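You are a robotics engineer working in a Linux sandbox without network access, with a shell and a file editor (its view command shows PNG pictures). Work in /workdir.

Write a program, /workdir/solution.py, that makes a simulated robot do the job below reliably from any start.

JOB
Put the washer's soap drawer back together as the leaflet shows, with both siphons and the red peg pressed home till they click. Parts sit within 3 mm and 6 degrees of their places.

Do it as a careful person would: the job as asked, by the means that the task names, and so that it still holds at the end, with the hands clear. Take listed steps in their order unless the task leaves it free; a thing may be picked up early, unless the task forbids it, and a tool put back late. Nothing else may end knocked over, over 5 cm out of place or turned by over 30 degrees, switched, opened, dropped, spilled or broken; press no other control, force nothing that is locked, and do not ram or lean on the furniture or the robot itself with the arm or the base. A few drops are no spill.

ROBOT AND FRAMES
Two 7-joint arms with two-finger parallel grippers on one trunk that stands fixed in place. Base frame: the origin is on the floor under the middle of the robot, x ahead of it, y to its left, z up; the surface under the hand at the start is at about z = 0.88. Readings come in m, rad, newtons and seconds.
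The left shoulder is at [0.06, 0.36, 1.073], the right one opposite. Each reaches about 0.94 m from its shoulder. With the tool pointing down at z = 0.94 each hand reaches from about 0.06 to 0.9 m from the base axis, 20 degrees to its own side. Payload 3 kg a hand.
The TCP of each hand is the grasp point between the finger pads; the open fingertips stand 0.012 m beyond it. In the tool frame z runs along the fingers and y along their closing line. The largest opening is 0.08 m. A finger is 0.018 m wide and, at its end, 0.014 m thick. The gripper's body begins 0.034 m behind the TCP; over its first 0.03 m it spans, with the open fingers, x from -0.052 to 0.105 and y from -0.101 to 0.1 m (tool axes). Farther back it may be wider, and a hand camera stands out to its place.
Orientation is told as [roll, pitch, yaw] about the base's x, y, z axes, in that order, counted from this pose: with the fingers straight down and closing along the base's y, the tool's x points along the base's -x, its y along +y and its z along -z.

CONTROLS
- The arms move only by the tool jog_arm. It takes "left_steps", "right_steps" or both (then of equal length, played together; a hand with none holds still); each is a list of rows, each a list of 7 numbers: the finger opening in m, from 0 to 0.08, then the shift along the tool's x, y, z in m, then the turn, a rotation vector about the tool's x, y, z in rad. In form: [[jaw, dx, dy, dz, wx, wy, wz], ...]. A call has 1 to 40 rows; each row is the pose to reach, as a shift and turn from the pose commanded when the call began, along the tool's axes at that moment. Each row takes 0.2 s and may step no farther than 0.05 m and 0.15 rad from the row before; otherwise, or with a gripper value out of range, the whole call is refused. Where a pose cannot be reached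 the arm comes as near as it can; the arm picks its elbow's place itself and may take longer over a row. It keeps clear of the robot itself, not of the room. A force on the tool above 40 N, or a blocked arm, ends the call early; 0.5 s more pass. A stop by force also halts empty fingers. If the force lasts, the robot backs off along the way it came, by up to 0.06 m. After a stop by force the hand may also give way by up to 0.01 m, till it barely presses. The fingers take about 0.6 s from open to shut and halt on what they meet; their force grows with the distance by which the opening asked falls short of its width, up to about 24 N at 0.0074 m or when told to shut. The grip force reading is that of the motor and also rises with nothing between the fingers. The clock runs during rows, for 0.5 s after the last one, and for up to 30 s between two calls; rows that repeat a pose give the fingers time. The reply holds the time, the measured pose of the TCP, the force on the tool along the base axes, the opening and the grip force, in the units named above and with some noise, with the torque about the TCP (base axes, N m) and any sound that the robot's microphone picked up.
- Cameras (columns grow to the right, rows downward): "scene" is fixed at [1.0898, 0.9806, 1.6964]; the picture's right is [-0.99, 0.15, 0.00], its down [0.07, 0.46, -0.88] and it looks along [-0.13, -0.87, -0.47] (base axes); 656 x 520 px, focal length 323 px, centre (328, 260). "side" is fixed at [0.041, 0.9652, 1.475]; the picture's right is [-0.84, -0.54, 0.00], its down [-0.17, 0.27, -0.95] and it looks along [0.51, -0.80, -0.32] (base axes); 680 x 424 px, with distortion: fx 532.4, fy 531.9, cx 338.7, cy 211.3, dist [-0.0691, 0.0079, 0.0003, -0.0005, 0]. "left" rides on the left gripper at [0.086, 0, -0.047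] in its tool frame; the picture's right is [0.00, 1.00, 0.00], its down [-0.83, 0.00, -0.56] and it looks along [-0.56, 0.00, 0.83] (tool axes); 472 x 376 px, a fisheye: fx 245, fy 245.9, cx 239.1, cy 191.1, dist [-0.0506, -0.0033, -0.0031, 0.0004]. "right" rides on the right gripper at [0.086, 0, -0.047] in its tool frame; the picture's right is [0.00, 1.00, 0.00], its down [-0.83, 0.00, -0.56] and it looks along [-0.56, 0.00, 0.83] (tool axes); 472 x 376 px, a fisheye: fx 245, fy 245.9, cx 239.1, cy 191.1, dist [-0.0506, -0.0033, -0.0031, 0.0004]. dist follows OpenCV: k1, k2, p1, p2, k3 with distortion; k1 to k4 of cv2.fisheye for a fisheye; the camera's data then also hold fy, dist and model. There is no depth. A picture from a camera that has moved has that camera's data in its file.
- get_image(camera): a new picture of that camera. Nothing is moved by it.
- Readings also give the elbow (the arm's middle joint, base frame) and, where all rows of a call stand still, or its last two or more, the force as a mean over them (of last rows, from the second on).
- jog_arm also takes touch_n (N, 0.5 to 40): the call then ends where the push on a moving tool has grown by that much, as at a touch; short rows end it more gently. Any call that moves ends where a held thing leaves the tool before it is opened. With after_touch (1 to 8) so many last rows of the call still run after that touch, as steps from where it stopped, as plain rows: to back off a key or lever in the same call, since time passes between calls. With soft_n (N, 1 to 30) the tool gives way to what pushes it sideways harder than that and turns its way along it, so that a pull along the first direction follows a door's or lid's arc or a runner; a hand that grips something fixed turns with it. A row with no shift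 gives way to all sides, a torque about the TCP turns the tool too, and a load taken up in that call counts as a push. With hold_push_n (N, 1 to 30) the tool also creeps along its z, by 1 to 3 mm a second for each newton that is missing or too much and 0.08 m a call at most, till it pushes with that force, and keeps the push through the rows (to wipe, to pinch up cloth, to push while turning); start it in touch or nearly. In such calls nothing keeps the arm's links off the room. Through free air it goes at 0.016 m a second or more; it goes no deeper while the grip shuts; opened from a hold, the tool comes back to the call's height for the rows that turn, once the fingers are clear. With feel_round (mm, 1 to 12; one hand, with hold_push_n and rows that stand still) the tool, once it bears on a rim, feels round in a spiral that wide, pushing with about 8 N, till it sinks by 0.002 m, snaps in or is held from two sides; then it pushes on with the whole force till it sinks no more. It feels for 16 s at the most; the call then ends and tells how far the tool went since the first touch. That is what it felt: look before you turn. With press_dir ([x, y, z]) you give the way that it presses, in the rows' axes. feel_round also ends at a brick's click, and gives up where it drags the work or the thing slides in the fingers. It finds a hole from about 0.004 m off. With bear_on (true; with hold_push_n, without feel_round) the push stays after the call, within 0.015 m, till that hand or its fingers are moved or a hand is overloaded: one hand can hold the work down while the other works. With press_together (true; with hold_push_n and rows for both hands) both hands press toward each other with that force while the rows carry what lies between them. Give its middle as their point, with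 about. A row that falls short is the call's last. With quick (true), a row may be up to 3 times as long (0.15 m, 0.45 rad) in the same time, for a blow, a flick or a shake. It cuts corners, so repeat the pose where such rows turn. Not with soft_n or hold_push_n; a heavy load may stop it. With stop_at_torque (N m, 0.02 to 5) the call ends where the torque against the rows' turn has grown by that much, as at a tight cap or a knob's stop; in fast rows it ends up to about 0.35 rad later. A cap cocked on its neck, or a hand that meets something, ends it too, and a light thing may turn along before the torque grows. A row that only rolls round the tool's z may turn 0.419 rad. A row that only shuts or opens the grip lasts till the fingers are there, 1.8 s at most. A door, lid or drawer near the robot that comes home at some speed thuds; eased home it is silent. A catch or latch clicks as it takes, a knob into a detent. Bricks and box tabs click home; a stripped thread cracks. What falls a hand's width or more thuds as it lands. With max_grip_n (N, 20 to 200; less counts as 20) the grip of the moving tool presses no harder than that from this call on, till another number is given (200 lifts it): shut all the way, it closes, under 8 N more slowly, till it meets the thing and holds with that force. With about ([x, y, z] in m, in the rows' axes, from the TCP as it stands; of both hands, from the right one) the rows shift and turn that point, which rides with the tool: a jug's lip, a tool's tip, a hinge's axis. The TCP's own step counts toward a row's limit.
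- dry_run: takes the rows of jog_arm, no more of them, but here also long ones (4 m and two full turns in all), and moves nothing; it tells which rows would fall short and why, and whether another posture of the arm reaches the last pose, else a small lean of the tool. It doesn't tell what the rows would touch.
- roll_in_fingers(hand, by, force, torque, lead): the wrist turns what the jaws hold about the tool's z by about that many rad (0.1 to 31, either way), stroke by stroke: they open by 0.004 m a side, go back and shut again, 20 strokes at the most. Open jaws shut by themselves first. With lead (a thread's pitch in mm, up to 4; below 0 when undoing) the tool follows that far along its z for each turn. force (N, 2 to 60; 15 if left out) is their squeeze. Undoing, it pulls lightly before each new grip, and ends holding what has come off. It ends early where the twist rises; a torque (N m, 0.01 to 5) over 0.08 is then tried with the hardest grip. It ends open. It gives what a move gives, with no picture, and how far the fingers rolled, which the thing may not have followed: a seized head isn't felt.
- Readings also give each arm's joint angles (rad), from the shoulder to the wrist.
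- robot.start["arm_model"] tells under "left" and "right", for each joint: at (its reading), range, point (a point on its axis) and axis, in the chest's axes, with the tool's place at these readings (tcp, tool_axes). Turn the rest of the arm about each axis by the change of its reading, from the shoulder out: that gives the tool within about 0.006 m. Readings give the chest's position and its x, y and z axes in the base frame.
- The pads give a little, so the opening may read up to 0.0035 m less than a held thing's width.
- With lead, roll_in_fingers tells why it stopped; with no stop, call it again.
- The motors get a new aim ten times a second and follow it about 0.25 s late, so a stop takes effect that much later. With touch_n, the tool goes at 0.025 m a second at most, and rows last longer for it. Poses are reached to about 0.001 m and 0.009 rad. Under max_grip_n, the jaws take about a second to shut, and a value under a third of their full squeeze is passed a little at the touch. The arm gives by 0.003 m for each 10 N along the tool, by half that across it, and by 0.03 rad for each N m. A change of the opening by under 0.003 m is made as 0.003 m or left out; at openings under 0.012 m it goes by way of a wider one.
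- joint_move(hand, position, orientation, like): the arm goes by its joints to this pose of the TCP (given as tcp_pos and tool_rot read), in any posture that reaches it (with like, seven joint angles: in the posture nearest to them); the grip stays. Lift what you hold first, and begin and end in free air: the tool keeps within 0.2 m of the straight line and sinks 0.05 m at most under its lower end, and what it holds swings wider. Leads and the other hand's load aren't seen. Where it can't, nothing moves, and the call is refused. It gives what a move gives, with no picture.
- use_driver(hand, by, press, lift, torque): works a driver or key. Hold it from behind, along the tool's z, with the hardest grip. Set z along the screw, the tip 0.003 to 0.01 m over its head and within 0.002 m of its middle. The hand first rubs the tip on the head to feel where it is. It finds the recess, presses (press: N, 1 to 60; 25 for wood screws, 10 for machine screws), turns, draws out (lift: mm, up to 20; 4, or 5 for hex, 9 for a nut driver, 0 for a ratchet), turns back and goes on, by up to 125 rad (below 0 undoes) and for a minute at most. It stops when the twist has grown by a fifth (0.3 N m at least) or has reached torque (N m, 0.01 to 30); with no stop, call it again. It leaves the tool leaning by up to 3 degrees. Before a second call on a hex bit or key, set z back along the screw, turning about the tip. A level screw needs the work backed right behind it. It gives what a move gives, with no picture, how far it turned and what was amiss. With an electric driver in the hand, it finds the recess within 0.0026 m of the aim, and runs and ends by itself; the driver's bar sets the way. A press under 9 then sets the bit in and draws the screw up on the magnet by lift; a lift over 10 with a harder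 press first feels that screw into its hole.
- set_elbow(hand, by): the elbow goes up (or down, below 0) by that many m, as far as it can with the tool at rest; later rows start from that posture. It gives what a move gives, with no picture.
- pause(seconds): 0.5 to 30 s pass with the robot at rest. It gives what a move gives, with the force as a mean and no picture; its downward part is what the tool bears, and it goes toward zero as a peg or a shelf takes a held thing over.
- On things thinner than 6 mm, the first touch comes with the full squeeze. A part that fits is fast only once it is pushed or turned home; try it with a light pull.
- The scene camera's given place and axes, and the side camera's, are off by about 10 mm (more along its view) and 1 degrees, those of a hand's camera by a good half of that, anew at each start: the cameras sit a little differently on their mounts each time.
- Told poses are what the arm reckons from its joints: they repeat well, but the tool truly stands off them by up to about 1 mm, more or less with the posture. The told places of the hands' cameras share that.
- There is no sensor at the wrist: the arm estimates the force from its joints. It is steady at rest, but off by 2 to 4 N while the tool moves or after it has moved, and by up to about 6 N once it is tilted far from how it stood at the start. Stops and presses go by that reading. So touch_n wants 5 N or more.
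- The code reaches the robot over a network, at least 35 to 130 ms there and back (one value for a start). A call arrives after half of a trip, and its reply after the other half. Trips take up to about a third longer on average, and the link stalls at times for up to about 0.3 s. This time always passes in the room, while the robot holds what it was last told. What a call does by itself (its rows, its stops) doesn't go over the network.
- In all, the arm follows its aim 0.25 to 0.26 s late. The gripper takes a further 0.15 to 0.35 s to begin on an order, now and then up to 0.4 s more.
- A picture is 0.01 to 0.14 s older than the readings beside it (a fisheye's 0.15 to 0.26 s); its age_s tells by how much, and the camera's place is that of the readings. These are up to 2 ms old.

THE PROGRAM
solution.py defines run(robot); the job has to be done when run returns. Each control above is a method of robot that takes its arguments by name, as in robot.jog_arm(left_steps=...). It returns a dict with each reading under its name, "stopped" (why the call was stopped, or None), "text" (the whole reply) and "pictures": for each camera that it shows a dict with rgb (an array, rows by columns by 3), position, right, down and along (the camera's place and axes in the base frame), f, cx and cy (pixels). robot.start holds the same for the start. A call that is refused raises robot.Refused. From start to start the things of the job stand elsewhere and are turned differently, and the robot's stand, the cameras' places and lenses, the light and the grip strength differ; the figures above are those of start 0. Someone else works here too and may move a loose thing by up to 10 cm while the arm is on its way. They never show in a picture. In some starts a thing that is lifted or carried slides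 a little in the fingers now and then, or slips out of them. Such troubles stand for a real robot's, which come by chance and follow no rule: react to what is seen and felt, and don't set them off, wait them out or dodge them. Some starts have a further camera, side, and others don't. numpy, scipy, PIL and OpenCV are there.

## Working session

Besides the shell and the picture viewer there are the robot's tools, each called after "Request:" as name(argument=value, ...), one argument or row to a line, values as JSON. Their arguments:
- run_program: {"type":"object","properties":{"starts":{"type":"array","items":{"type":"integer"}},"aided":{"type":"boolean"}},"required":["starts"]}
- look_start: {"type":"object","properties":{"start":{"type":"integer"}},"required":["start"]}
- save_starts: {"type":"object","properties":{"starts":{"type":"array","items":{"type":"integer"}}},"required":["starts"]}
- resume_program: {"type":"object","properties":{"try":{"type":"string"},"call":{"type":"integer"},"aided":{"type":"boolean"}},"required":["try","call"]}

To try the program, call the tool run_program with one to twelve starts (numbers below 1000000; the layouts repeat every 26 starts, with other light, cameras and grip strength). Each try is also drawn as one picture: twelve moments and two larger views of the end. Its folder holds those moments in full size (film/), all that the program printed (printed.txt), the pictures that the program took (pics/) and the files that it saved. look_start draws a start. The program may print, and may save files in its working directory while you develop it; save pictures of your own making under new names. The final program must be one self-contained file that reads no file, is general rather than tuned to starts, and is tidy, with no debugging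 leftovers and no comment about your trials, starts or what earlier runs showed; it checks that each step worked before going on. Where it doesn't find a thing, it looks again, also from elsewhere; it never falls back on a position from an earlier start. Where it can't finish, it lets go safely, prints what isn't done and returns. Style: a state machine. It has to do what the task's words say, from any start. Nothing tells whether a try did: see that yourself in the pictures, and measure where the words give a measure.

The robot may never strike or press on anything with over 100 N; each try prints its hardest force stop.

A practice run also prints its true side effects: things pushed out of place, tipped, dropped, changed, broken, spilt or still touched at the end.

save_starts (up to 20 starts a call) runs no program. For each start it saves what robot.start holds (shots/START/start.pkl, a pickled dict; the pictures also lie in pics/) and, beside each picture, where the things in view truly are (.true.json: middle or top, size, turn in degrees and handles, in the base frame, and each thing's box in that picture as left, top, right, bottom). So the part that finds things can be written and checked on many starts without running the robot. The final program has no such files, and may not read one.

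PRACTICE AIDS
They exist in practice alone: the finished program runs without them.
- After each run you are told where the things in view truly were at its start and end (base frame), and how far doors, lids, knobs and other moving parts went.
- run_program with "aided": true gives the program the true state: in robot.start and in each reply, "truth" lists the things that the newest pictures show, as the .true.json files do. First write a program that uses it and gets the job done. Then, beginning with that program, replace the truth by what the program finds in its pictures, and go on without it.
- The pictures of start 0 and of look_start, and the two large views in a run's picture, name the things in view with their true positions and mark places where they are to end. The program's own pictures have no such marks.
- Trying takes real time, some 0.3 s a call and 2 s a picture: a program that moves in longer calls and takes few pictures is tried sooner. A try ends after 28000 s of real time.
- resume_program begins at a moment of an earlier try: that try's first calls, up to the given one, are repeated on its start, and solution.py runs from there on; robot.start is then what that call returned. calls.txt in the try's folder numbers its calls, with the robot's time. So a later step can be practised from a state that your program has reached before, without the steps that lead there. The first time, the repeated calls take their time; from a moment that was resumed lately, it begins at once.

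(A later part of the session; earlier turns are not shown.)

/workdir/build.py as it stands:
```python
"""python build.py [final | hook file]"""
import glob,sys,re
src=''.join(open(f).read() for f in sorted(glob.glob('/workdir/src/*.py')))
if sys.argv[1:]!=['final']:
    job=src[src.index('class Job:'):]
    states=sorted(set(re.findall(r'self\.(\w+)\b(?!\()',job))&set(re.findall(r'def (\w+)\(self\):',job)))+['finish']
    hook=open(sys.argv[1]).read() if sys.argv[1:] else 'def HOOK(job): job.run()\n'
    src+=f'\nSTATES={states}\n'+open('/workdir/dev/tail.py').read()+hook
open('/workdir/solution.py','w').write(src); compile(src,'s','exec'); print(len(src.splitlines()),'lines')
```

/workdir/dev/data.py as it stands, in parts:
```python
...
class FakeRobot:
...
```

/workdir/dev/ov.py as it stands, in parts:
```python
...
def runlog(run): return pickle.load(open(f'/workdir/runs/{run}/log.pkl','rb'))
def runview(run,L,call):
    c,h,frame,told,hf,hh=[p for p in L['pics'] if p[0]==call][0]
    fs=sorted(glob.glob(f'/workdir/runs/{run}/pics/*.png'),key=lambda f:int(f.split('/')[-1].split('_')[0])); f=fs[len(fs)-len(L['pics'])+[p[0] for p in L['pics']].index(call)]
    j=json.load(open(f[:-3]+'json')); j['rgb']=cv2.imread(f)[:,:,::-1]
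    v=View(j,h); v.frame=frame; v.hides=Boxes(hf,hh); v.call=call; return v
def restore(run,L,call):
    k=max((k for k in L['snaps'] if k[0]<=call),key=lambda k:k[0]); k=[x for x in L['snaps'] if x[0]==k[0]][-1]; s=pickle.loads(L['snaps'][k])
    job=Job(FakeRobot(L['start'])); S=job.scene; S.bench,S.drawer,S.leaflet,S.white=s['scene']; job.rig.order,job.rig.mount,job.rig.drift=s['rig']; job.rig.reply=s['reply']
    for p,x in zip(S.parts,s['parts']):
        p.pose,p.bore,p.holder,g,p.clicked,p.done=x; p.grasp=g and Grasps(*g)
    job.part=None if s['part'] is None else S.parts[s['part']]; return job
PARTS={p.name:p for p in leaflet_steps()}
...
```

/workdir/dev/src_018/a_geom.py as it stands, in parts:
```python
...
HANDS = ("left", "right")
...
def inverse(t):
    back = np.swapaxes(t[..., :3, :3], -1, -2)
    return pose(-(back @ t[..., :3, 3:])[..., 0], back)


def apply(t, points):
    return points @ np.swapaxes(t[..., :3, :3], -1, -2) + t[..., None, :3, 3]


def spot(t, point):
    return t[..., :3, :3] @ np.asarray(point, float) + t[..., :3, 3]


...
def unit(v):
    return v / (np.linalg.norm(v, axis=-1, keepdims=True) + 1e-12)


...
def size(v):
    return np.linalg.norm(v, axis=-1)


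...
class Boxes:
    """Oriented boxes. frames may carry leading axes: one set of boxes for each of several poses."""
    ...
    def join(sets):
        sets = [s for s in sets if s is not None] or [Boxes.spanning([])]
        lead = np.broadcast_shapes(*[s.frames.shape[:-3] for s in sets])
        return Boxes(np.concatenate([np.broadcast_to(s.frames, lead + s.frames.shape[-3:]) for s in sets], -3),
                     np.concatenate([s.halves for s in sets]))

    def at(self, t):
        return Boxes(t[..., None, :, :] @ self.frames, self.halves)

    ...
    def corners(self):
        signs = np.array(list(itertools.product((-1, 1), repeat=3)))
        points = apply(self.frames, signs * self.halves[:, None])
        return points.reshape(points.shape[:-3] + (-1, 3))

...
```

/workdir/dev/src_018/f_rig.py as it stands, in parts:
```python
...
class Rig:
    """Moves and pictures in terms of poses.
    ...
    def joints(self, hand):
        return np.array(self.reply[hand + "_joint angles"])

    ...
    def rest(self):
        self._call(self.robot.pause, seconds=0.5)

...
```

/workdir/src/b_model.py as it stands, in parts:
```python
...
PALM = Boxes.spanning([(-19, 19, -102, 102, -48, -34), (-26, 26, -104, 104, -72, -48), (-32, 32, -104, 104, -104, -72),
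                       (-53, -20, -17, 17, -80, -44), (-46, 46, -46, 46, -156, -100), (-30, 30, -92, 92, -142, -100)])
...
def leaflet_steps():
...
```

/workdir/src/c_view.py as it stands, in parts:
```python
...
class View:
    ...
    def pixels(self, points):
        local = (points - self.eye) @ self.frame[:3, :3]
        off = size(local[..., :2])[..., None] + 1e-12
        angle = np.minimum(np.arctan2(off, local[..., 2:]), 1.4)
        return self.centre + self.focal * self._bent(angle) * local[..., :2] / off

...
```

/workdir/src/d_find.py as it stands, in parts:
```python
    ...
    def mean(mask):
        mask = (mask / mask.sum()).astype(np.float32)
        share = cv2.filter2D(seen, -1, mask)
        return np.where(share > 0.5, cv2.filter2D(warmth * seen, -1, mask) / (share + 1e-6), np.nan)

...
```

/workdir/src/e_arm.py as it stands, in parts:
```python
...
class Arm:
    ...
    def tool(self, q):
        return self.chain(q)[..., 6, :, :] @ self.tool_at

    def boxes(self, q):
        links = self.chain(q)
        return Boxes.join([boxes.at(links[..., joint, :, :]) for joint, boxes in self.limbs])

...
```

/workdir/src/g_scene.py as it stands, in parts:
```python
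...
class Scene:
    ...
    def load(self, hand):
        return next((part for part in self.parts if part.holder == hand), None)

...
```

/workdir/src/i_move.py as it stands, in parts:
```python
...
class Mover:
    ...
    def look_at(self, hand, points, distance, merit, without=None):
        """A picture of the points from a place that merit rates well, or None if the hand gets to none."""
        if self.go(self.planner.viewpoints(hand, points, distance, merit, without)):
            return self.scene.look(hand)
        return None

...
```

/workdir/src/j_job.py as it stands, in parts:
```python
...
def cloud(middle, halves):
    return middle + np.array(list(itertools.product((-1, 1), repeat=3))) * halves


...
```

```bash
cd /workdir && cat dev/h_st.py; cat dev/ov.py | head -60; cat src/g_scene.py
```

```text
RESUME=('013_start1',810)
def HOOK(job):
    job.part.inside=0; job.rig.feel_down=lambda *a:None
    job.MOST_SETBACKS=3; job.check_all=lambda:None
    job.scene.parts[-1].setbacks=99
    state=job.insert
    while state: state=state()
"""ov.py run call[,call...] [r]: overlays of the events that end at these calls"""
exec(open('/workdir/dev/data.py').read())
def runlog(run): return pickle.load(open(f'/workdir/runs/{run}/log.pkl','rb'))
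def runview(run,L,call):
    c,h,frame,told,hf,hh=[p for p in L['pics'] if p[0]==call][0]
    fs=sorted(glob.glob(f'/workdir/runs/{run}/pics/*.png'),key=lambda f:int(f.split('/')[-1].split('_')[0])); f=fs[len(fs)-len(L['pics'])+[p[0] for p in L['pics']].index(call)]
    j=json.load(open(f[:-3]+'json')); j['rgb']=cv2.imread(f)[:,:,::-1]
    v=View(j,h); v.frame=frame; v.hides=Boxes(hf,hh); v.call=call; return v
def restore(run,L,call):
    k=max((k for k in L['snaps'] if k[0]<=call),key=lambda k:k[0]); k=[x for x in L['snaps'] if x[0]==k[0]][-1]; s=pickle.loads(L['snaps'][k])
    job=Job(FakeRobot(L['start'])); S=job.scene; S.bench,S.drawer,S.leaflet,S.white=s['scene']; job.rig.order,job.rig.mount,job.rig.drift=s['rig']; job.rig.reply=s['reply']
    for p,x in zip(S.parts,s['parts']):
        p.pose,p.bore,p.holder,g,p.clicked,p.done=x; p.grasp=g and Grasps(*g)
    job.part=None if s['part'] is None else S.parts[s['part']]; return job
PARTS={p.name:p for p in leaflet_steps()}
def overlay(v,shape,T,r=None,out=300):
    c=spot(T,shape.middle); r=r or max(25,1.5*v.focal[0]*shape.radius/size(v.eye-c)); im=crop(v,v.rgb,c,r,out); u0=v.pixels(c)
    e=Edges(v,shape,T,1.5)
    for p in v.pixels(apply(T,e.points)): cv2.circle(im,tuple(np.round(((p-u0)*out/2/r+out/2)*8).astype(int)),7,(0,255,0),-1,cv2.LINE_AA,3)
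    return im
if __name__=='__main__':
    run=sys.argv[1]; L=runlog(run); ims=[];names=[]
    for call in sys.argv[2].split(','):
        if call[0]=='p':
            v=runview(run,L,int(call[1:])); ims.append(cv2.resize(v.rgb[:,48:424],(300,300))); names.append(call); continue
        for e in L['ev']:
            if e['call']==int(call) and e['pose'] is not None:
                for c,h,fr in e['views'][-3:]:
                    ims.append(overlay(runview(run,L,c),PARTS[e['name']].shape,e['pose'],float(sys.argv[3]) if sys.argv[3:] else None)); names.append(f"{c}{h[0]} {e['kind']}")
    sheet(ims,'a.png',min(5,len(ims)),names)


# ---------------------------------------------------------------------------
# What is known of the bench
# ---------------------------------------------------------------------------

class Scene:
    """Where the drawer, the leaflet and the parts are, and the pictures since anything was last moved.

    unknown covers what has not been looked at yet; the hands keep out of it.
    """

    UNSEEN = Boxes.spanning([(250, 1500, -1500, 1500, 0, 1200)])
    DRAWER_PLAY = np.array([1.5 * MM, 1.5 * MM, 0, 0, 0, 0.008])

    def __init__(self, rig):
        self.rig, self.parts, self.views = rig, leaflet_steps(), []
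        self.bench = self.drawer = self.leaflet = self.unknown = None
        self.white, self.sure, self.misses = {}, False, 0

    def place_drawer(self, drawer, sure):
        """Notes the drawer's pose. Unless it is sure, the bench may yet lie the other way round."""
        self.bench, self.drawer, self.leaflet, self.sure = drawer, drawer, drawer @ LEAFLET_GUESS, sure
        around = Boxes.join([WORKPLACE, FURNITURE, LEAFLET.grown(30 * MM).at(LEAFLET_GUESS)])
        self.unknown = Boxes.join([around.at(drawer), None if sure else around.at(drawer @ ABOUT_TURN)])

    def settle_views(self):
        """Once the cameras are known: sets the first pictures right, and takes the colour casts and the leaflet from them."""
        for view in self.views:
            view.frame = view.told @ self.rig.mount[view.hand]
            self.register(view, np.eye(4))
        self.white = {hand: np.median([white_of(view, self.drawer) for view in self.views if view.hand == hand], 0) for hand in HANDS}
        leaflet, support = fit_leaflet(self.views, self.drawer, Boxes.join([BODY.solid, FURNITURE]).at(self.drawer))
        if support > 0.3:
            self.leaflet, self.unknown = leaflet, WORKPLACE.at(self.bench)
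        for view in self.views:
            view.set_backdrop(self.white[view.hand], self.drawer, self.furniture())

    def furniture(self):
        return Boxes.join([FURNITURE.at(self.bench), LEAFLET.at(self.leaflet)])

    def things(self, without=None):
        """Everything on the bench but that part, and but what the hands hold."""
        if self.bench is None:
            return self.UNSEEN
        resting = [part.shape.solid.at(part.pose) for part in self.parts
                   if part is not without and part.pose is not None and not part.holder]
        return Boxes.join([BODY.solid.at(self.drawer), Boxes.join([FITTINGS, BENCH]).at(self.bench), self.furniture()] + resting)

    def load(self, hand):
        return next((part for part in self.parts if part.holder == hand), None)

    def hand(self, hand):
        """The boxes of a hand and its load, in the tool's frame."""
        part = self.load(hand)
        return Boxes.join([hand_boxes(self.rig.opening(hand)), part and part.shape.solid.at(inverse(part.grasp.tools))])

    def limb(self, hand):
        return Boxes.join([self.rig.arms[hand].boxes(self.rig.joints(hand)), self.hand(hand).at(self.rig.tool(hand))])

    def held_pose(self, part):
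        return self.rig.tool(part.holder) @ inverse(part.grasp.tools)

    def goal(self, part):
        return self.drawer @ part.seat

    def holds(self, part):
        """Whether the fingers still stand as far apart as when they took the part."""
        opening = self.rig.opening(part.holder)
        return opening > max(0.4 * part.grasp.widths - 2 * MM, 1 * MM)

    def register(self, view, drift, follow=False):
        """Moves a view's frame so that it shows the drawer where that is, if it shows enough of it.

        The drawer has some play in its corner blocks; with follow, part of the mismatch is put down to that.
        Along the drawer, a few crosswise edge points are easily mistaken, and count for little.
        """
        loads = [part.shape.solid.at(self.held_pose(part) if part.holder else part.pose)
                 for part in self.parts if part.pose is not None]

        def fitted(x, y):
            return Fit([view], BODY, drift @ self.drawer, [MM] * 3 + [0.003] * 3, view.frame, (3, 2, 1.5),
                       self.drawer @ pose((x, y, 0)), self.DRAWER_PLAY, others=Boxes.join(loads + [self.furniture()]))

        fit = fitted(0, 0)
        if fit.count > 80 and fit.support < 0.8:
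            other = max((fitted(x, y) for x, y in itertools.product((-2.2 * MM, 2.2 * MM), repeat=2)), key=lambda f: f.support)
            fit = other if other.support > fit.support + 0.05 else fit
        if fit.count > 80 and fit.support > 0.55:
            doubt = np.clip((36 - fit.crosswise) / 24, 0, 1)
            fit.pose = fit.pose @ pose(doubt * difference(fit.pose, drift @ self.drawer)[0] * EX)
            if follow and fit.count > 250 and fit.support > 0.65:
                moved = difference(self.drawer, inverse(drift) @ fit.pose) * (1, 1, 0, 0, 0, 1)
                self.move_drawer(moved * (0.8 if size(moved[:2]) + 0.1 * abs(moved[5]) > 2.2 * MM else 0.3))
            view.frame = self.drawer @ inverse(fit.pose) @ view.frame
        return fit

    def move_drawer(self, by):
        self.drawer = self.drawer @ nudge(by)
        for part in self.parts:
            if part.done:
                part.pose = self.goal(part)

    def refind_drawer(self, view):
        guesses = [guess for guess in [self.drawer] + drawer_guesses(view) if guess[:3, 0] @ self.drawer[:3, 0] > 0]
        fit = max((fit_drawer(view, guess, [6 * MM, 14 * MM]) for guess in guesses), key=lambda fit: fit.support)
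        if fit.support > 0.6 and fit.count > 150:
            self.move_drawer(difference(self.drawer, fit.pose))
            self.misses = 0
        if self.misses == 0 or any(part.holder for part in self.parts):
            raise Setback("the drawer is not where it was")

    def look(self, hand, follow=True):
        """A new picture; what it shows of the drawer also tells where the hand truly is."""
        rig, view = self.rig, self.rig.picture(hand)
        fit = self.register(view, rig.drift[hand], follow)
        view.support = fit.support if fit.count > 25 else np.nan
        if fit.count > 60:
            self.misses = self.misses + 1 if fit.support < 0.3 else 0
        if self.misses > 2:
            self.refind_drawer(view)
        rig.drift[hand] = view.frame @ inverse(view.told @ rig.mount[hand])
        view.set_backdrop(self.white[hand], self.drawer, self.furniture())
        if not any(part.holder for part in self.parts):
            self.views.append(view)
        return view

    def search_all(self):
        """Looks for every loose part, the plain colours last as they are the hardest to tell."""
        for part in sorted(self.parts, key=lambda part: (part.kind.colour == "grey", part.kind.colour == "black")):
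            if not part.done:
                self.search(part)

    def search(self, part):
        """Looks for a resting part in the pictures at hand. Returns the merit of the best find."""
        twins = [twin.shape.solid.grown(3 * MM).at(twin.pose) for twin in self.parts
                 if twin.kind is part.kind and twin is not part and twin.pose is not None]
        others = Boxes.join([self.things(part)] + twins)
        known = [part.pose] * (part.pose is not None)
        hints = [self.bench @ rack for rack in part.kind.racks] + [self.goal(part)] + known
        points = coloured_spots(self.views, part.kind, self.bench, others, 4)
        for t in known:
            middle = spot(t, part.shape.middle)
            points = sorted(points + [middle], key=lambda point: size(point - middle) > 0.07)
        best, merit = None, 0
        for point in points:
            fit, worth = search_part(self.views, part.kind, point, others, hints)
            if worth > 1:
                worth += sum(0.15 for t in known if apart(fit.pose, t, part.kind)[0] < 10 * MM)
            best, merit = (fit, worth) if worth > merit else (best, merit)
            if merit > 1.4:
                break
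        part.pose, part.bore = settled(levelled(best.pose, part.kind), part.shape, self.bench) if merit > 1 else None, 0.0
        if part.pose is not None:
            self.weigh_bore(part, self.views)
        return merit

    def weigh_bore(self, part, views):
        """Turns a siphon's pose end for end where the pictures show its bore at the other end."""
        if part.kind.bored:
            part.bore += sum(bore_evidence(view, part.pose, self.things(part)) for view in views)
            if part.bore < 0:
                over = pose((0, 0, 39 * MM), turn(math.pi * EX))
                part.pose, part.bore = part.pose @ over, -part.bore
                if part.holder:
                    part.relabel(inverse(over))

    def confirm(self, part, view):
        """Whether the newest picture shows a resting part where it was; if so its pose is refined."""
        others = self.things(part)
        fit = fit_part([view], part.kind, part.pose, others, [1.5 * MM] * 3 + [0.03] * 3)
        if fit.count < 15:
            return True
        if fit.support + colour_share(view, part.kind, fit.pose, others) < 0.95:
            return False
        earlier = [other for other in self.views if other is not view]
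        if earlier:
            earlier = telling_views(earlier, spot(part.pose, part.shape.middle), others, 2)
            fit = fit_part([view] + earlier, part.kind, fit.pose, others, [2 * MM] * 3 + [0.05] * 3)
        part.pose = fit.pose if part.holder else settled(fit.pose, part.shape, self.bench)
        self.weigh_bore(part, [view])
        return True

    @staticmethod
    def flat_to_pads(flat, hold):
        """A hold without what it has, beyond the flat one, of shifts and turns out of the pads' plane."""
        return flat @ nudge(difference(flat, hold) * (1, 0, 1, 0, 1, 0))

    def take(self, part, hand, planned):
        """Notes that the fingers have shut on a part, which brings it midway between the pads and flat to them."""
        hold = self.flat_to_pads(planned.tools, inverse(part.pose) @ self.rig.tool(hand))
        part.holder, part.grasp = hand, Grasps(hold, planned.widths, planned.costs)
        part.pose, part.known_hold, self.views = self.held_pose(part), part.grasp.tools, []

    def let_go(self, part):
        part.pose = self.held_pose(part)
        part.holder, self.views = None, []

    def lose(self, part):
        """Notes that a part has slipped out of the fingers; it is expected right below them."""
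        self.let_go(part)
        part.pose = raised(part.pose, BOARD_TOP - apply(part.pose, part.shape.points)[:, 2].min())

    def fit_at_seat(self, part):
        """The best pose for the part in or near its guide, and its merit. Grey is told by its edges, as shadows look grey."""
        others = self.things(part)
        fits = [fit_part(self.views, part.kind, raised(self.goal(part), height), others, (2 * MM,) * 3 + (0.04,) * 3, reach=4)
                for height in np.arange(0, part.entry + 4 * MM, 4 * MM)]
        merits = [max(self.merit(part, fit, self.views, others), (fit.support + 0.42) * (part.kind.colour == "grey"))
                  + 0.05 * (self.proud(part, fit.pose) < 2 * MM) for fit in fits]
        return fits[np.argmax(merits)].pose, max(merits)

    def find_at_seat(self, part):
        """Whether the pictures show the part in its guide, home or standing proud; if so its pose is noted."""
        t, merit = self.fit_at_seat(part)
        if merit > 1.05:
            part.pose = t
        return merit > 1.05 and self.proud(part, t) < np.inf

    def is_home(self, part):
        return max(self.proud(part, part.pose), 0) + 20 * MM * apart(part.pose, self.goal(part), part.kind)[1] < 3 * MM

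    def proud(self, part, t):
        """How high a part at that pose stands above its seat; inf if it is not in its guide."""
        goal, middle = self.goal(part), part.shape.middle
        offset = spot(t, middle) - spot(goal, middle)
        guided = size(offset[:2]) < part.slack + 0.15 * abs(offset[2]) and apart(t, goal, part.kind)[1] < 5 * DEG + 15 * abs(offset[2])
        return offset[2] if guided and offset[2] < part.entry - 2 * MM else np.inf

    @staticmethod
    def merit(part, fit, views, others):
        return fit.support + np.mean([colour_share(view, part.kind, fit.pose, others) for view in views])

    def measure_hold(self, part, views):
        """Fits the part in the fingers, where it may have slid or turned. Returns the fit's merit.

        A single picture tells little about depth, so it has to speak clearly for a change from the known hold.
        The part stays flat to the pads, the more so the thinner it is.
        """
        tool, others = self.rig.tool(part.holder), self.things(part)
        guess, alone = tool @ inverse(part.known_hold), len(views) == 1
        wobble = 0.001 + 9 * part.grasp.widths ** 2
        tight, loose = [(slide, 0.5 * MM, slide, wobble, swing, wobble + 0.004) for slide, swing in ((0.7 * MM, 0.015), (4 * MM, 0.12))]
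        fits = [fit_part(views, part.kind, guess, others, spread, tool, reach=6) for spread in (tight, loose)]
        if fits[0].count < 15:
            return 1.0
        if max(fit.support for fit in fits) < 0.75:
            rng = np.random.default_rng(0)
            slides = rng.normal(size=(3000, 6)) * (6 * MM, 0, 7 * MM, 0, 0.25, 0)
            slides[::2, 4] *= 3.5
            poses = tool @ nudge(slides) @ inverse(tool) @ guess
            scores = Silhouette(views, part.kind, spot(guess, part.shape.middle), others).score(poses)
            scores -= 0.03 * np.abs(slides[:, 4]) * abs(scores.max())
            picks = np.concatenate([np.argsort(-scores)[:4], unlike(poses, scores, part.kind, 3)[1:]])
            fits += [fit_part(views, part.kind, slid, others, loose, tool, reach=6) for slid in poses[picks]]
        merits = np.array([self.merit(part, fit, views, others) - 0.1 * apart(fit.pose, guess, part.kind)[1] for fit in fits])
        merits[2:] -= 0.05
        merits[0] += 0.1 if alone else -0.03
        if merits.max() > 0.9:
            part.grasp.tools = inverse(fits[merits.argmax()].pose) @ tool
            if not alone:
                part.known_hold = self.flat_to_pads(part.known_hold, part.grasp.tools)
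        part.pose = self.held_pose(part)
        if not alone or merits.argmax() == 0:
            self.weigh_bore(part, views)
        return merits.max()
```

```bash
cd /workdir && cat > dev/h_lean.py <<'E'
RESUME=('020_start60',229)
def HOOK(job):
    rig,S,M=job.rig,job.scene,job.mover
    rig.order['left']=0.0616
    rig.rest(); print(rig.reply['text'])
    for cam in ('scene','side'):
        try: rig.robot.get_image(camera=cam)
        except Exception as e: print(e)
    pts=cloud(np.array([0.70,0.08,0.96]),(0.04,0.02,0.02))
    for want in ([0,-1,0.2],[-0.7,-0.7,0.15],[0.4,-0.9,0.2]):
        want=unit(np.array(want,float))
        try:
            v=M.look_at('right',pts,0.25,lambda w,t:-8*size(w-want))
            print(v and v.eye)
        except Setback as e: print(e)
    print(rig.joints('left'),rig.tool('left')[:3,3]*1e3)
E
python build.py dev/h_lean.py
```

```text
2465 lines
```

Request:
resume_program(
  try="020_start60",
  call=236,
  aided=false,
)

```text
start 60: the program ran to its end; ended at 499 s after 15 calls; force stops 0; side effects: dd tub is still touched; picture: runs/021_start60/film.png
truly, at the start (base frame, m): divider middle [0.605, 0.26, 0.919], turned -90.0 degrees; divider middle [0.605, 0.2, 0.919], turned -90.0 degrees; liquid gate middle [0.685, 0.26, 0.919], turned -90.0 degrees; fluff sieve middle [0.685, 0.2, 0.919], turned -90.0 degrees; softener cover middle [0.765, -0.105, 0.902], turned -90.0 degrees; measuring beaker middle [0.793, -0.204, 0.916], turned 177.0 degrees; drawer front middle [0.692, -0.269, 0.921], turned 85.0 degrees; softener siphon middle [0.744, 0.038, 0.898], turned 164.0 degrees; bleach siphon middle [0.845, 0.032, 0.889], turned -166.0 degrees; release peg middle [0.77, 0.09,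 0.906], turned -90.0 degrees; crank washer crank middle [0.6, -0.36, 1.099], turned to -0.0 degrees (shut 0.0, open 360.0); wringer top roller middle [0.68, 0.52, 1.079], turned to -0.0 degrees (shut 0.0, open 360.0); dispenser body middle [0.655, 0.008, 0.912], turned -90.0 degrees; wringer crank middle [0.696, 0.52, 1.025], turned to 0.0 degrees (shut 0.0, open 360.0); drawer board middle [0.68, 0.0, 0.891], turned -90.0 degrees; crank washer middle [0.6, -0.573, 1.0], turned 90.0 degrees
truly, at the end (base frame, m): divider middle [0.606, 0.26, 0.919], turned -90.0 degrees; divider middle [0.606, 0.2, 0.919], turned -90.0 degrees; liquid gate middle [0.686, 0.26, 0.919], turned -90.0 degrees; fluff sieve middle [0.686, 0.2, 0.919], turned -90.0 degrees; softener cover middle [0.765, -0.105, 0.902], turned -90.0 degrees; measuring beaker middle [0.793, -0.204, 0.916], turned 177.0 degrees; drawer front middle [0.693, -0.268, 0.921], turned 85.0 degrees; softener siphon middle [0.625, 0.076, 0.913], turned 145.0 degrees; bleach siphon middle [0.845, 0.032, 0.889], turned -166.0 degrees; release peg middle [0.77, 0.09, 0.906], turned -90.0 degrees; drawer leaflet middle [0.929, -0.01, 1.023], turned -92.0 degrees; drawer board middle [0.68, 0.0, 0.891], turned -90.0 degrees; dispenser body middle [0.655, 0.009, 0.912], turned -90.0 degrees; crank washer crank middle [0.6, -0.36, 1.099], turned to -0.0 degrees (shut 0.0, open 360.0); scrubbing brush middle [0.9, -0.3, 0.9], turned -165.0 degrees; island cupboard drawer middle [0.812, 0.32, 0.737], slid to 0.0 (shut 0.0, open 0.42)
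truly, parts that move: crank washer crank turns from 0 (shut) to 360 (open) degrees: -0 at the start, -0 to -0 on the way, -0 at the end; wringer top roller turns from 0 (shut) to 360 (open) degrees: -0 at the start, -0 to -0 on the way, -0 at the end; wringer crank turns from 0 (shut) to 360 (open) degrees: 0 at the start, 0 to 0 on the way, 0 at the end; island cupboard drawer slides from 0 (shut) to 420 (open) mm: 0 at the start, 0 to 0 on the way, 0 at the end
clock: 477.8
left_tcp_pos: [0.8263, 0.0304, 0.9158]
left_tool_rot: [0.06, 0.768, 3.128]
left_contact_force: [0.3, -0.8, -0.2]
left_mean force: [0.36, -0.8, -0.2]
left_ft_torque: [0.11, -0.08, 0.03]
left_gripper_width: 0.0621
left_finger_force: 0.0
left_joint angles: [0.389, 0.876, -0.024, 1.374, -0.887, 0.225, -1.995]
left_elbow: [0.334, 0.25, 1.2121]
right_tcp_pos: [0.3991, -0.4403, 1.3002]
right_tool_rot: [0.002, 0.0, 0.0]
right_contact_force: [1.2, 1.4, -1.3]
right_mean force: [1.16, 1.36, -1.29]
right_ft_torque: [-0.17, 0.14, -0.07]
right_gripper_width: 0.0
right_finger_force: 14.0
right_joint angles: [-0.147, -0.6, -0.054, 2.054, -0.03, 1.689, -0.195]
right_elbow: [-0.0501, -0.3481, 1.38]
the left forearm leant on something, up to 21 N
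chest position: [-0.0007, -0.0003, 1.0731]
chest axes: [[1.0, 0.0, 0.0007], [0.0, 1.0, 0.0002], [-0.0007, -0.0002, 1.0]]
[ 0.7 -0.3  1. ]
[ 0.5 -0.1  1. ]
[ 0.7 -0.2  1. ]
[ 0.4  0.9 -0.   1.4 -0.9  0.2 -2. ] [830.3  32.3 918.1]
calls 244 pics 3 clock 499 cpu 11 wall 54
```

```bash
cd /workdir && ls runs/021_start60/pics && cat > dev/t_wr.py <<'E'
exec(open('/workdir/dev/ov.py').read().split("if __name__")[0])
run='021_start60'; L=runlog(run); job=restore('020_start60',runlog('020_start60'),237); rig=job.rig
q=np.array([0.389, 0.876, -0.024, 1.374, -0.887, 0.225, -1.995]); B=Boxes.join([rig.arms['left'].boxes(q),PALM.at(rig.arms['left'].tool(q))])
ims=[]
for p in L['pics']:
    v=runview(run,L,p[0]); im=cv2.resize(np.ascontiguousarray(v.rgb),None,fx=2,fy=2,interpolation=cv2.INTER_CUBIC); raw=im.copy()
    C=B.corners().reshape(-1,8,3)
    for k in (4,5,6,10,11,12):
        for i in range(8):
            for j in range(i):
                if bin(i^j).count('1')==1:
                    pts=v.pixels(C[k,i]+np.linspace(0,1,12)[:,None]*(C[k,j]-C[k,i]))*2
                    cv2.polylines(im,[np.round(pts).astype(np.int32)],False,[(255,0,0),(0,255,0),(0,0,255)][k%3] if k<7 else (255,255,0),1)
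    ims.append(np.hstack([raw[:,100:850],im[:,100:850]]))
cv2.imwrite('/workdir/v/a.png',np.vstack(ims[:2])[:,:,::-1])
E
python dev/t_wr.py
```

```text
275_scene.json
275_scene.png
276_side.json
276_side.png
280_right.json
280_right.png
284_right.json
284_right.png
288_right.json
288_right.png
```

View /workdir/v/a.png

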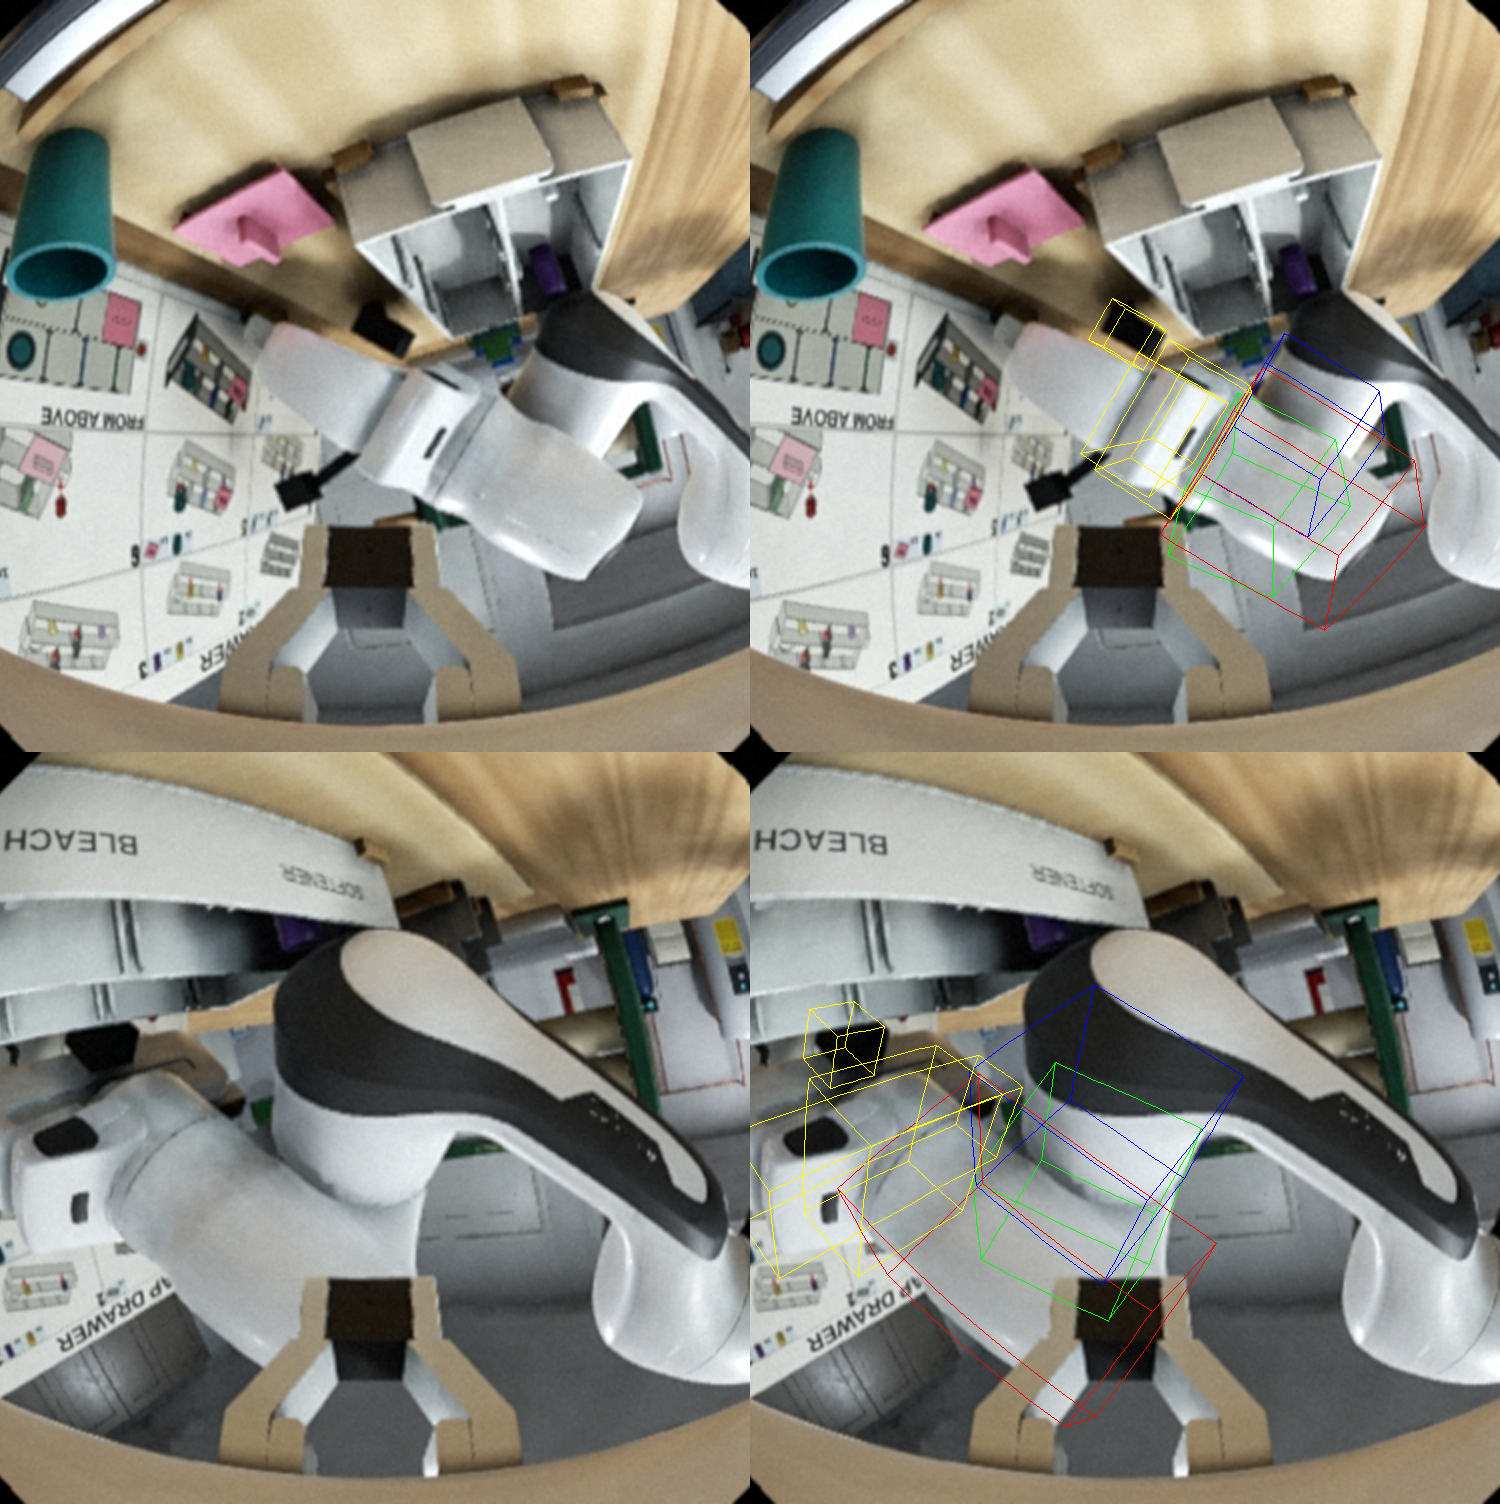

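```bash
cd /workdir && cat > dev/t_arms.py <<'E'
exec(open('/workdir/dev/ov.py').read().split("if __name__")[0])
def proj(j,P):
    d=P-np.array(j['position']); x,y,z=[d@np.array(j[k]) for k in ('right','down','along')]
    x,y=x/z,y/z
    if 'dist' in j and j['dist'] is not None and len(j['dist'])==5:
        r=x*x+y*y; s=1+j['dist'][0]*r+j['dist'][1]*r*r; x,y=x*s,y*s
    return np.stack([j['f']*x+j['cx'],j.get('fy',j['f'])*y+j['cy']],-1)
L=runlog('020_start60'); rig=Rig(FakeRobot(L['start']))
for h in HANDS: print(h,np.round(rig.arms[h].axes,2).tolist(),rig.arms[h].at)
q={'left':np.array([0.389, 0.876, -0.024, 1.374, -0.887, 0.225, -1.995]),'right':np.array([-0.147, -0.6, -0.054, 2.054, -0.03, 1.689, -0.195])}
q0={'left':np.array([0.106, -0.117, 0.108, 1.953, 0.012, 1.306, 0.211]),'right':np.array([0.154, -0.051, 0.087, 1.866, 0.005, 1.326, 0.239])}
ims=[]
for f,Q in (('runs/021_start60/pics/275_scene',q),('runs/021_start60/pics/276_side',q),('start0/pics/000_scene',q0),('start0/pics/000_side',q0)):
    j=json.load(open('/workdir/'+f+'.json')); im=cv2.resize(cv2.imread('/workdir/'+f+'.png'),None,fx=2,fy=2,interpolation=cv2.INTER_CUBIC); allp=[]
    for h in HANDS:
        C=rig.arms[h].boxes(Q[h]).corners().reshape(-1,8,3); allp.append(proj(j,C[1:].reshape(-1,3))*2)
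        for k in (3,4):
            for i in range(8):
                for m in range(i):
                    if bin(i^m).count('1')==1: cv2.polylines(im,[np.round(proj(j,C[k,[i,m]])*2).astype(np.int32)],False,(0,255,0) if h=='left' else (0,0,255),1)
    c=np.concatenate(allp).mean(0).astype(int); x=np.clip(c[0]-350,0,im.shape[1]-700); y=np.clip(c[1]-280,0,im.shape[0]-560); ims.append(im[y:y+560,x:x+700])
cv2.imwrite('/workdir/v/a.png',np.vstack([np.hstack(ims[:2]),np.hstack(ims[2:])]))
E
python dev/t_arms.py
```

```text
left [[0.0, 0.0, -1.0], [0.17, 0.99, 0.0], [0.2, -0.03, -0.98], [0.27, 0.96, 0.02], [-0.92, 0.25, 0.31], [0.27, 0.96, 0.0], [0.0, -0.0, 1.0]] [ 0.17 -0.2   0.11  2.09  0.02  1.26  0.27]
right [[0.0, 0.0, 1.0], [-0.18, 0.98, 0.0], [-0.3, -0.06, 0.95], [-0.32, 0.95, -0.05], [0.91, 0.3, -0.29], [-0.31, 0.95, 0.0], [-0.0, -0.0, -1.0]] [ 0.18 -0.31  0.15  2.17  0.05  1.28  0.32]
```

View /workdir/v/a.png

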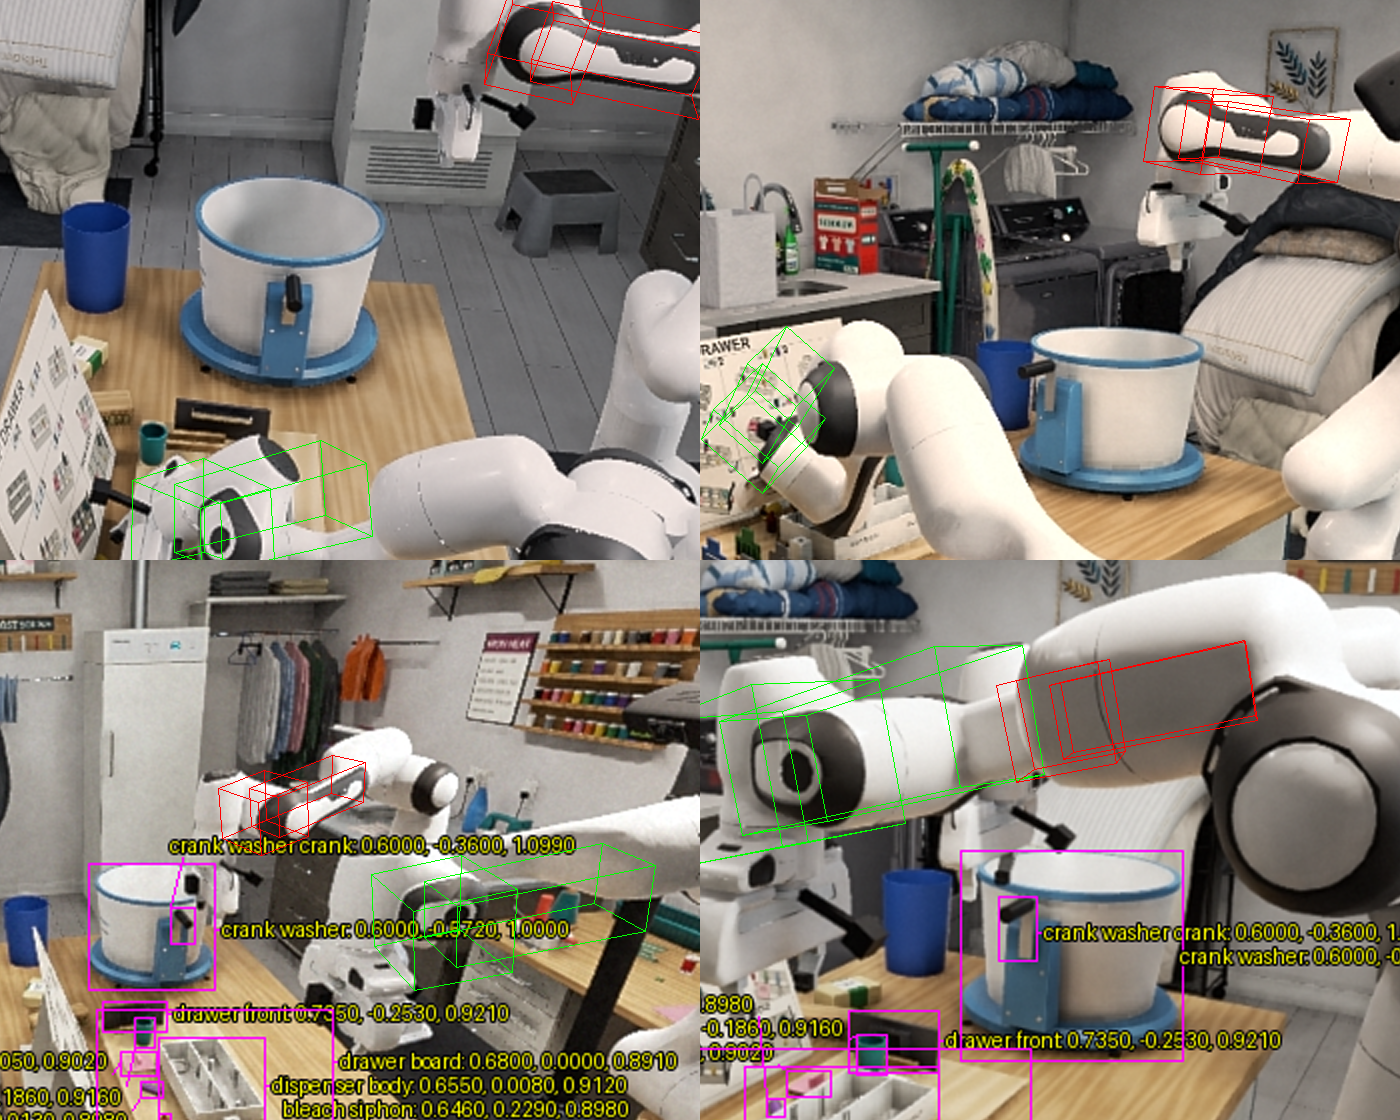

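```bash
cd /workdir && grep -n "HANDS =\|OTHER =\|^import\|^from" src/*.py; for r in runs/01[3-9]_* runs/020_*; do [ -f $r/log.txt ] || continue; awk -v r=$(basename $r) '/STATE/{s=$3" "$4" "$5} /left the tool|slipped out/ && /SETBACK/ {c=substr($1,2)+0; if(c>last+4) print r,$1,s; last=c}' $r/log.txt; done; ls -d runs/01[3-9]_* runs/020_* | wc -l
```

```text
src/a_geom.py:1:import functools
src/a_geom.py:2:import itertools
src/a_geom.py:3:import math
src/a_geom.py:4:from collections import namedtuple
src/a_geom.py:6:import cv2
src/a_geom.py:7:import numpy as np
src/a_geom.py:8:from scipy.optimize import least_squares
src/a_geom.py:9:from scipy.spatial import cKDTree
src/a_geom.py:10:from scipy.spatial.transform import Rotation
src/a_geom.py:19:HANDS = ("left", "right")
src/a_geom.py:20:OTHER = {"left": "right", "right": "left"}
013_start1 [555] pick liquid gate
013_start1 [875] hand_over release peg
013_start16 [1050] hold drawer front
018_start12 [131] hand_over softener siphon
018_start12 [227] hold softener siphon
018_start12 [273] hand_over softener siphon
019_start32 [339] hold first divider
019_start32 [846] hold drawer front
019_start32 [877] pick drawer front
019_start34 [340] pick fluff sieve
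019_start38 [393] pick second divider
019_start43 [241] hold bleach siphon
019_start49 [161] hold softener siphon
020_start62 [248] pick bleach siphon
020_start65 [101] put_down softener siphon
39
```

```bash
cd /workdir && cat > dev/t_slip.py <<'E'
exec(open('/workdir/dev/ov.py').read().split("if __name__")[0])
np.set_printoptions(precision=0,suppress=True)
for line in """013_start1 555
013_start1 875
013_start16 1050
018_start12 131
018_start12 227
018_start12 273
019_start32 339
019_start32 846
019_start32 877
019_start34 340
019_start38 393
019_start43 241
019_start49 161
020_start62 248
020_start65 101""".split('\n'):
    run,c=line.split(); c=int(c); L=runlog(run)
    ks=sorted(L['snaps'],key=lambda k:k[0]); 
    k0=[k for k in ks if k[0]<c][-1]; s=pickle.loads(L['snaps'][k0]); D=s['scene'][1]; i=s['part']; name=leaflet_steps()[i].name; sh=PARTS[name].shape
    k1=[k for k in ks if k[0]>=c and k[1]=='recover'][0]; s1=pickle.loads(L['snaps'][k1]); h=s1['parts'][i][2] or 'left'
    e=[e for e in L['ev'] if e['call']>c and e['kind']=='search' and e['name']==name and e['pose'] is not None]
    f=lambda t: None if t is None else apply(inverse(D),spot(t,sh.middle)[None])[0]*1e3
    print(run,c,name,k0[1],'before',f(s['parts'][i][0]),'tcp',apply(inverse(D),np.array(s1['reply'][h+'_tcp_pos'])[None])[0]*1e3,'landed',f(e[0]['pose']) if e else None)
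E
python dev/t_slip.py
```

```text
013_start1 555 liquid gate pick before [-260.   30.   26.] tcp [-261.   31.   95.] landed [-260.   30.   26.]
013_start1 875 release peg hand_over before [-122.  -38.  142.] tcp [-137.  -92.  156.] landed None
013_start16 1050 drawer front hold before [244. -25.  34.] tcp [178. -38. 205.] landed [224. -42.  12.]
018_start12 131 softener siphon hand_over before [ -29. -237.  133.] tcp [ -95. -182.  152.] landed [-113. -202.    2.]
018_start12 227 softener siphon hold before [-113. -265.  175.] tcp [-117.  -95.  151.] landed [ -35. -223.    0.]
018_start12 273 softener siphon hand_over before [ -37. -222.   60.] tcp [ -89. -241.   68.] landed None
019_start32 339 first divider hold before [-201.  -50.   27.] tcp [-145.  -38.  108.] landed [-158.  -65.    2.]
019_start32 846 drawer front hold before [227.  26.  34.] tcp [162.  30. 134.] landed [217.  23.  22.]
019_start32 877 drawer front pick before [218.  23.  21.] tcp [212.  18.  97.] landed [217.  23.  22.]
019_start34 340 fluff sieve pick before [-201.   29.   26.] tcp [-201.   29.   96.] landed [-201.   31.   26.]
019_start38 393 second divider pick before [-201.  -50.   26.] tcp [-200.  -50.   98.] landed [-200.  -50.   26.]
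019_start43 241 bleach siphon hold before [  -7. -220.    2.] tcp [  61. -188.  100.] landed [ 187. -280.    0.]
019_start49 161 softener siphon hold before [  97. -113.  121.] tcp [ 106. -111.  139.] landed [  82. -150.    1.]
020_start62 248 bleach siphon pick before [ 30. 190.   0.] tcp [ 29. 183.  23.] landed [ 28. 203.   0.]
020_start65 101 softener siphon put_down before [  9. 125.  71.] tcp [ 89. -27.  82.] landed [ 76. -34.  14.]
```

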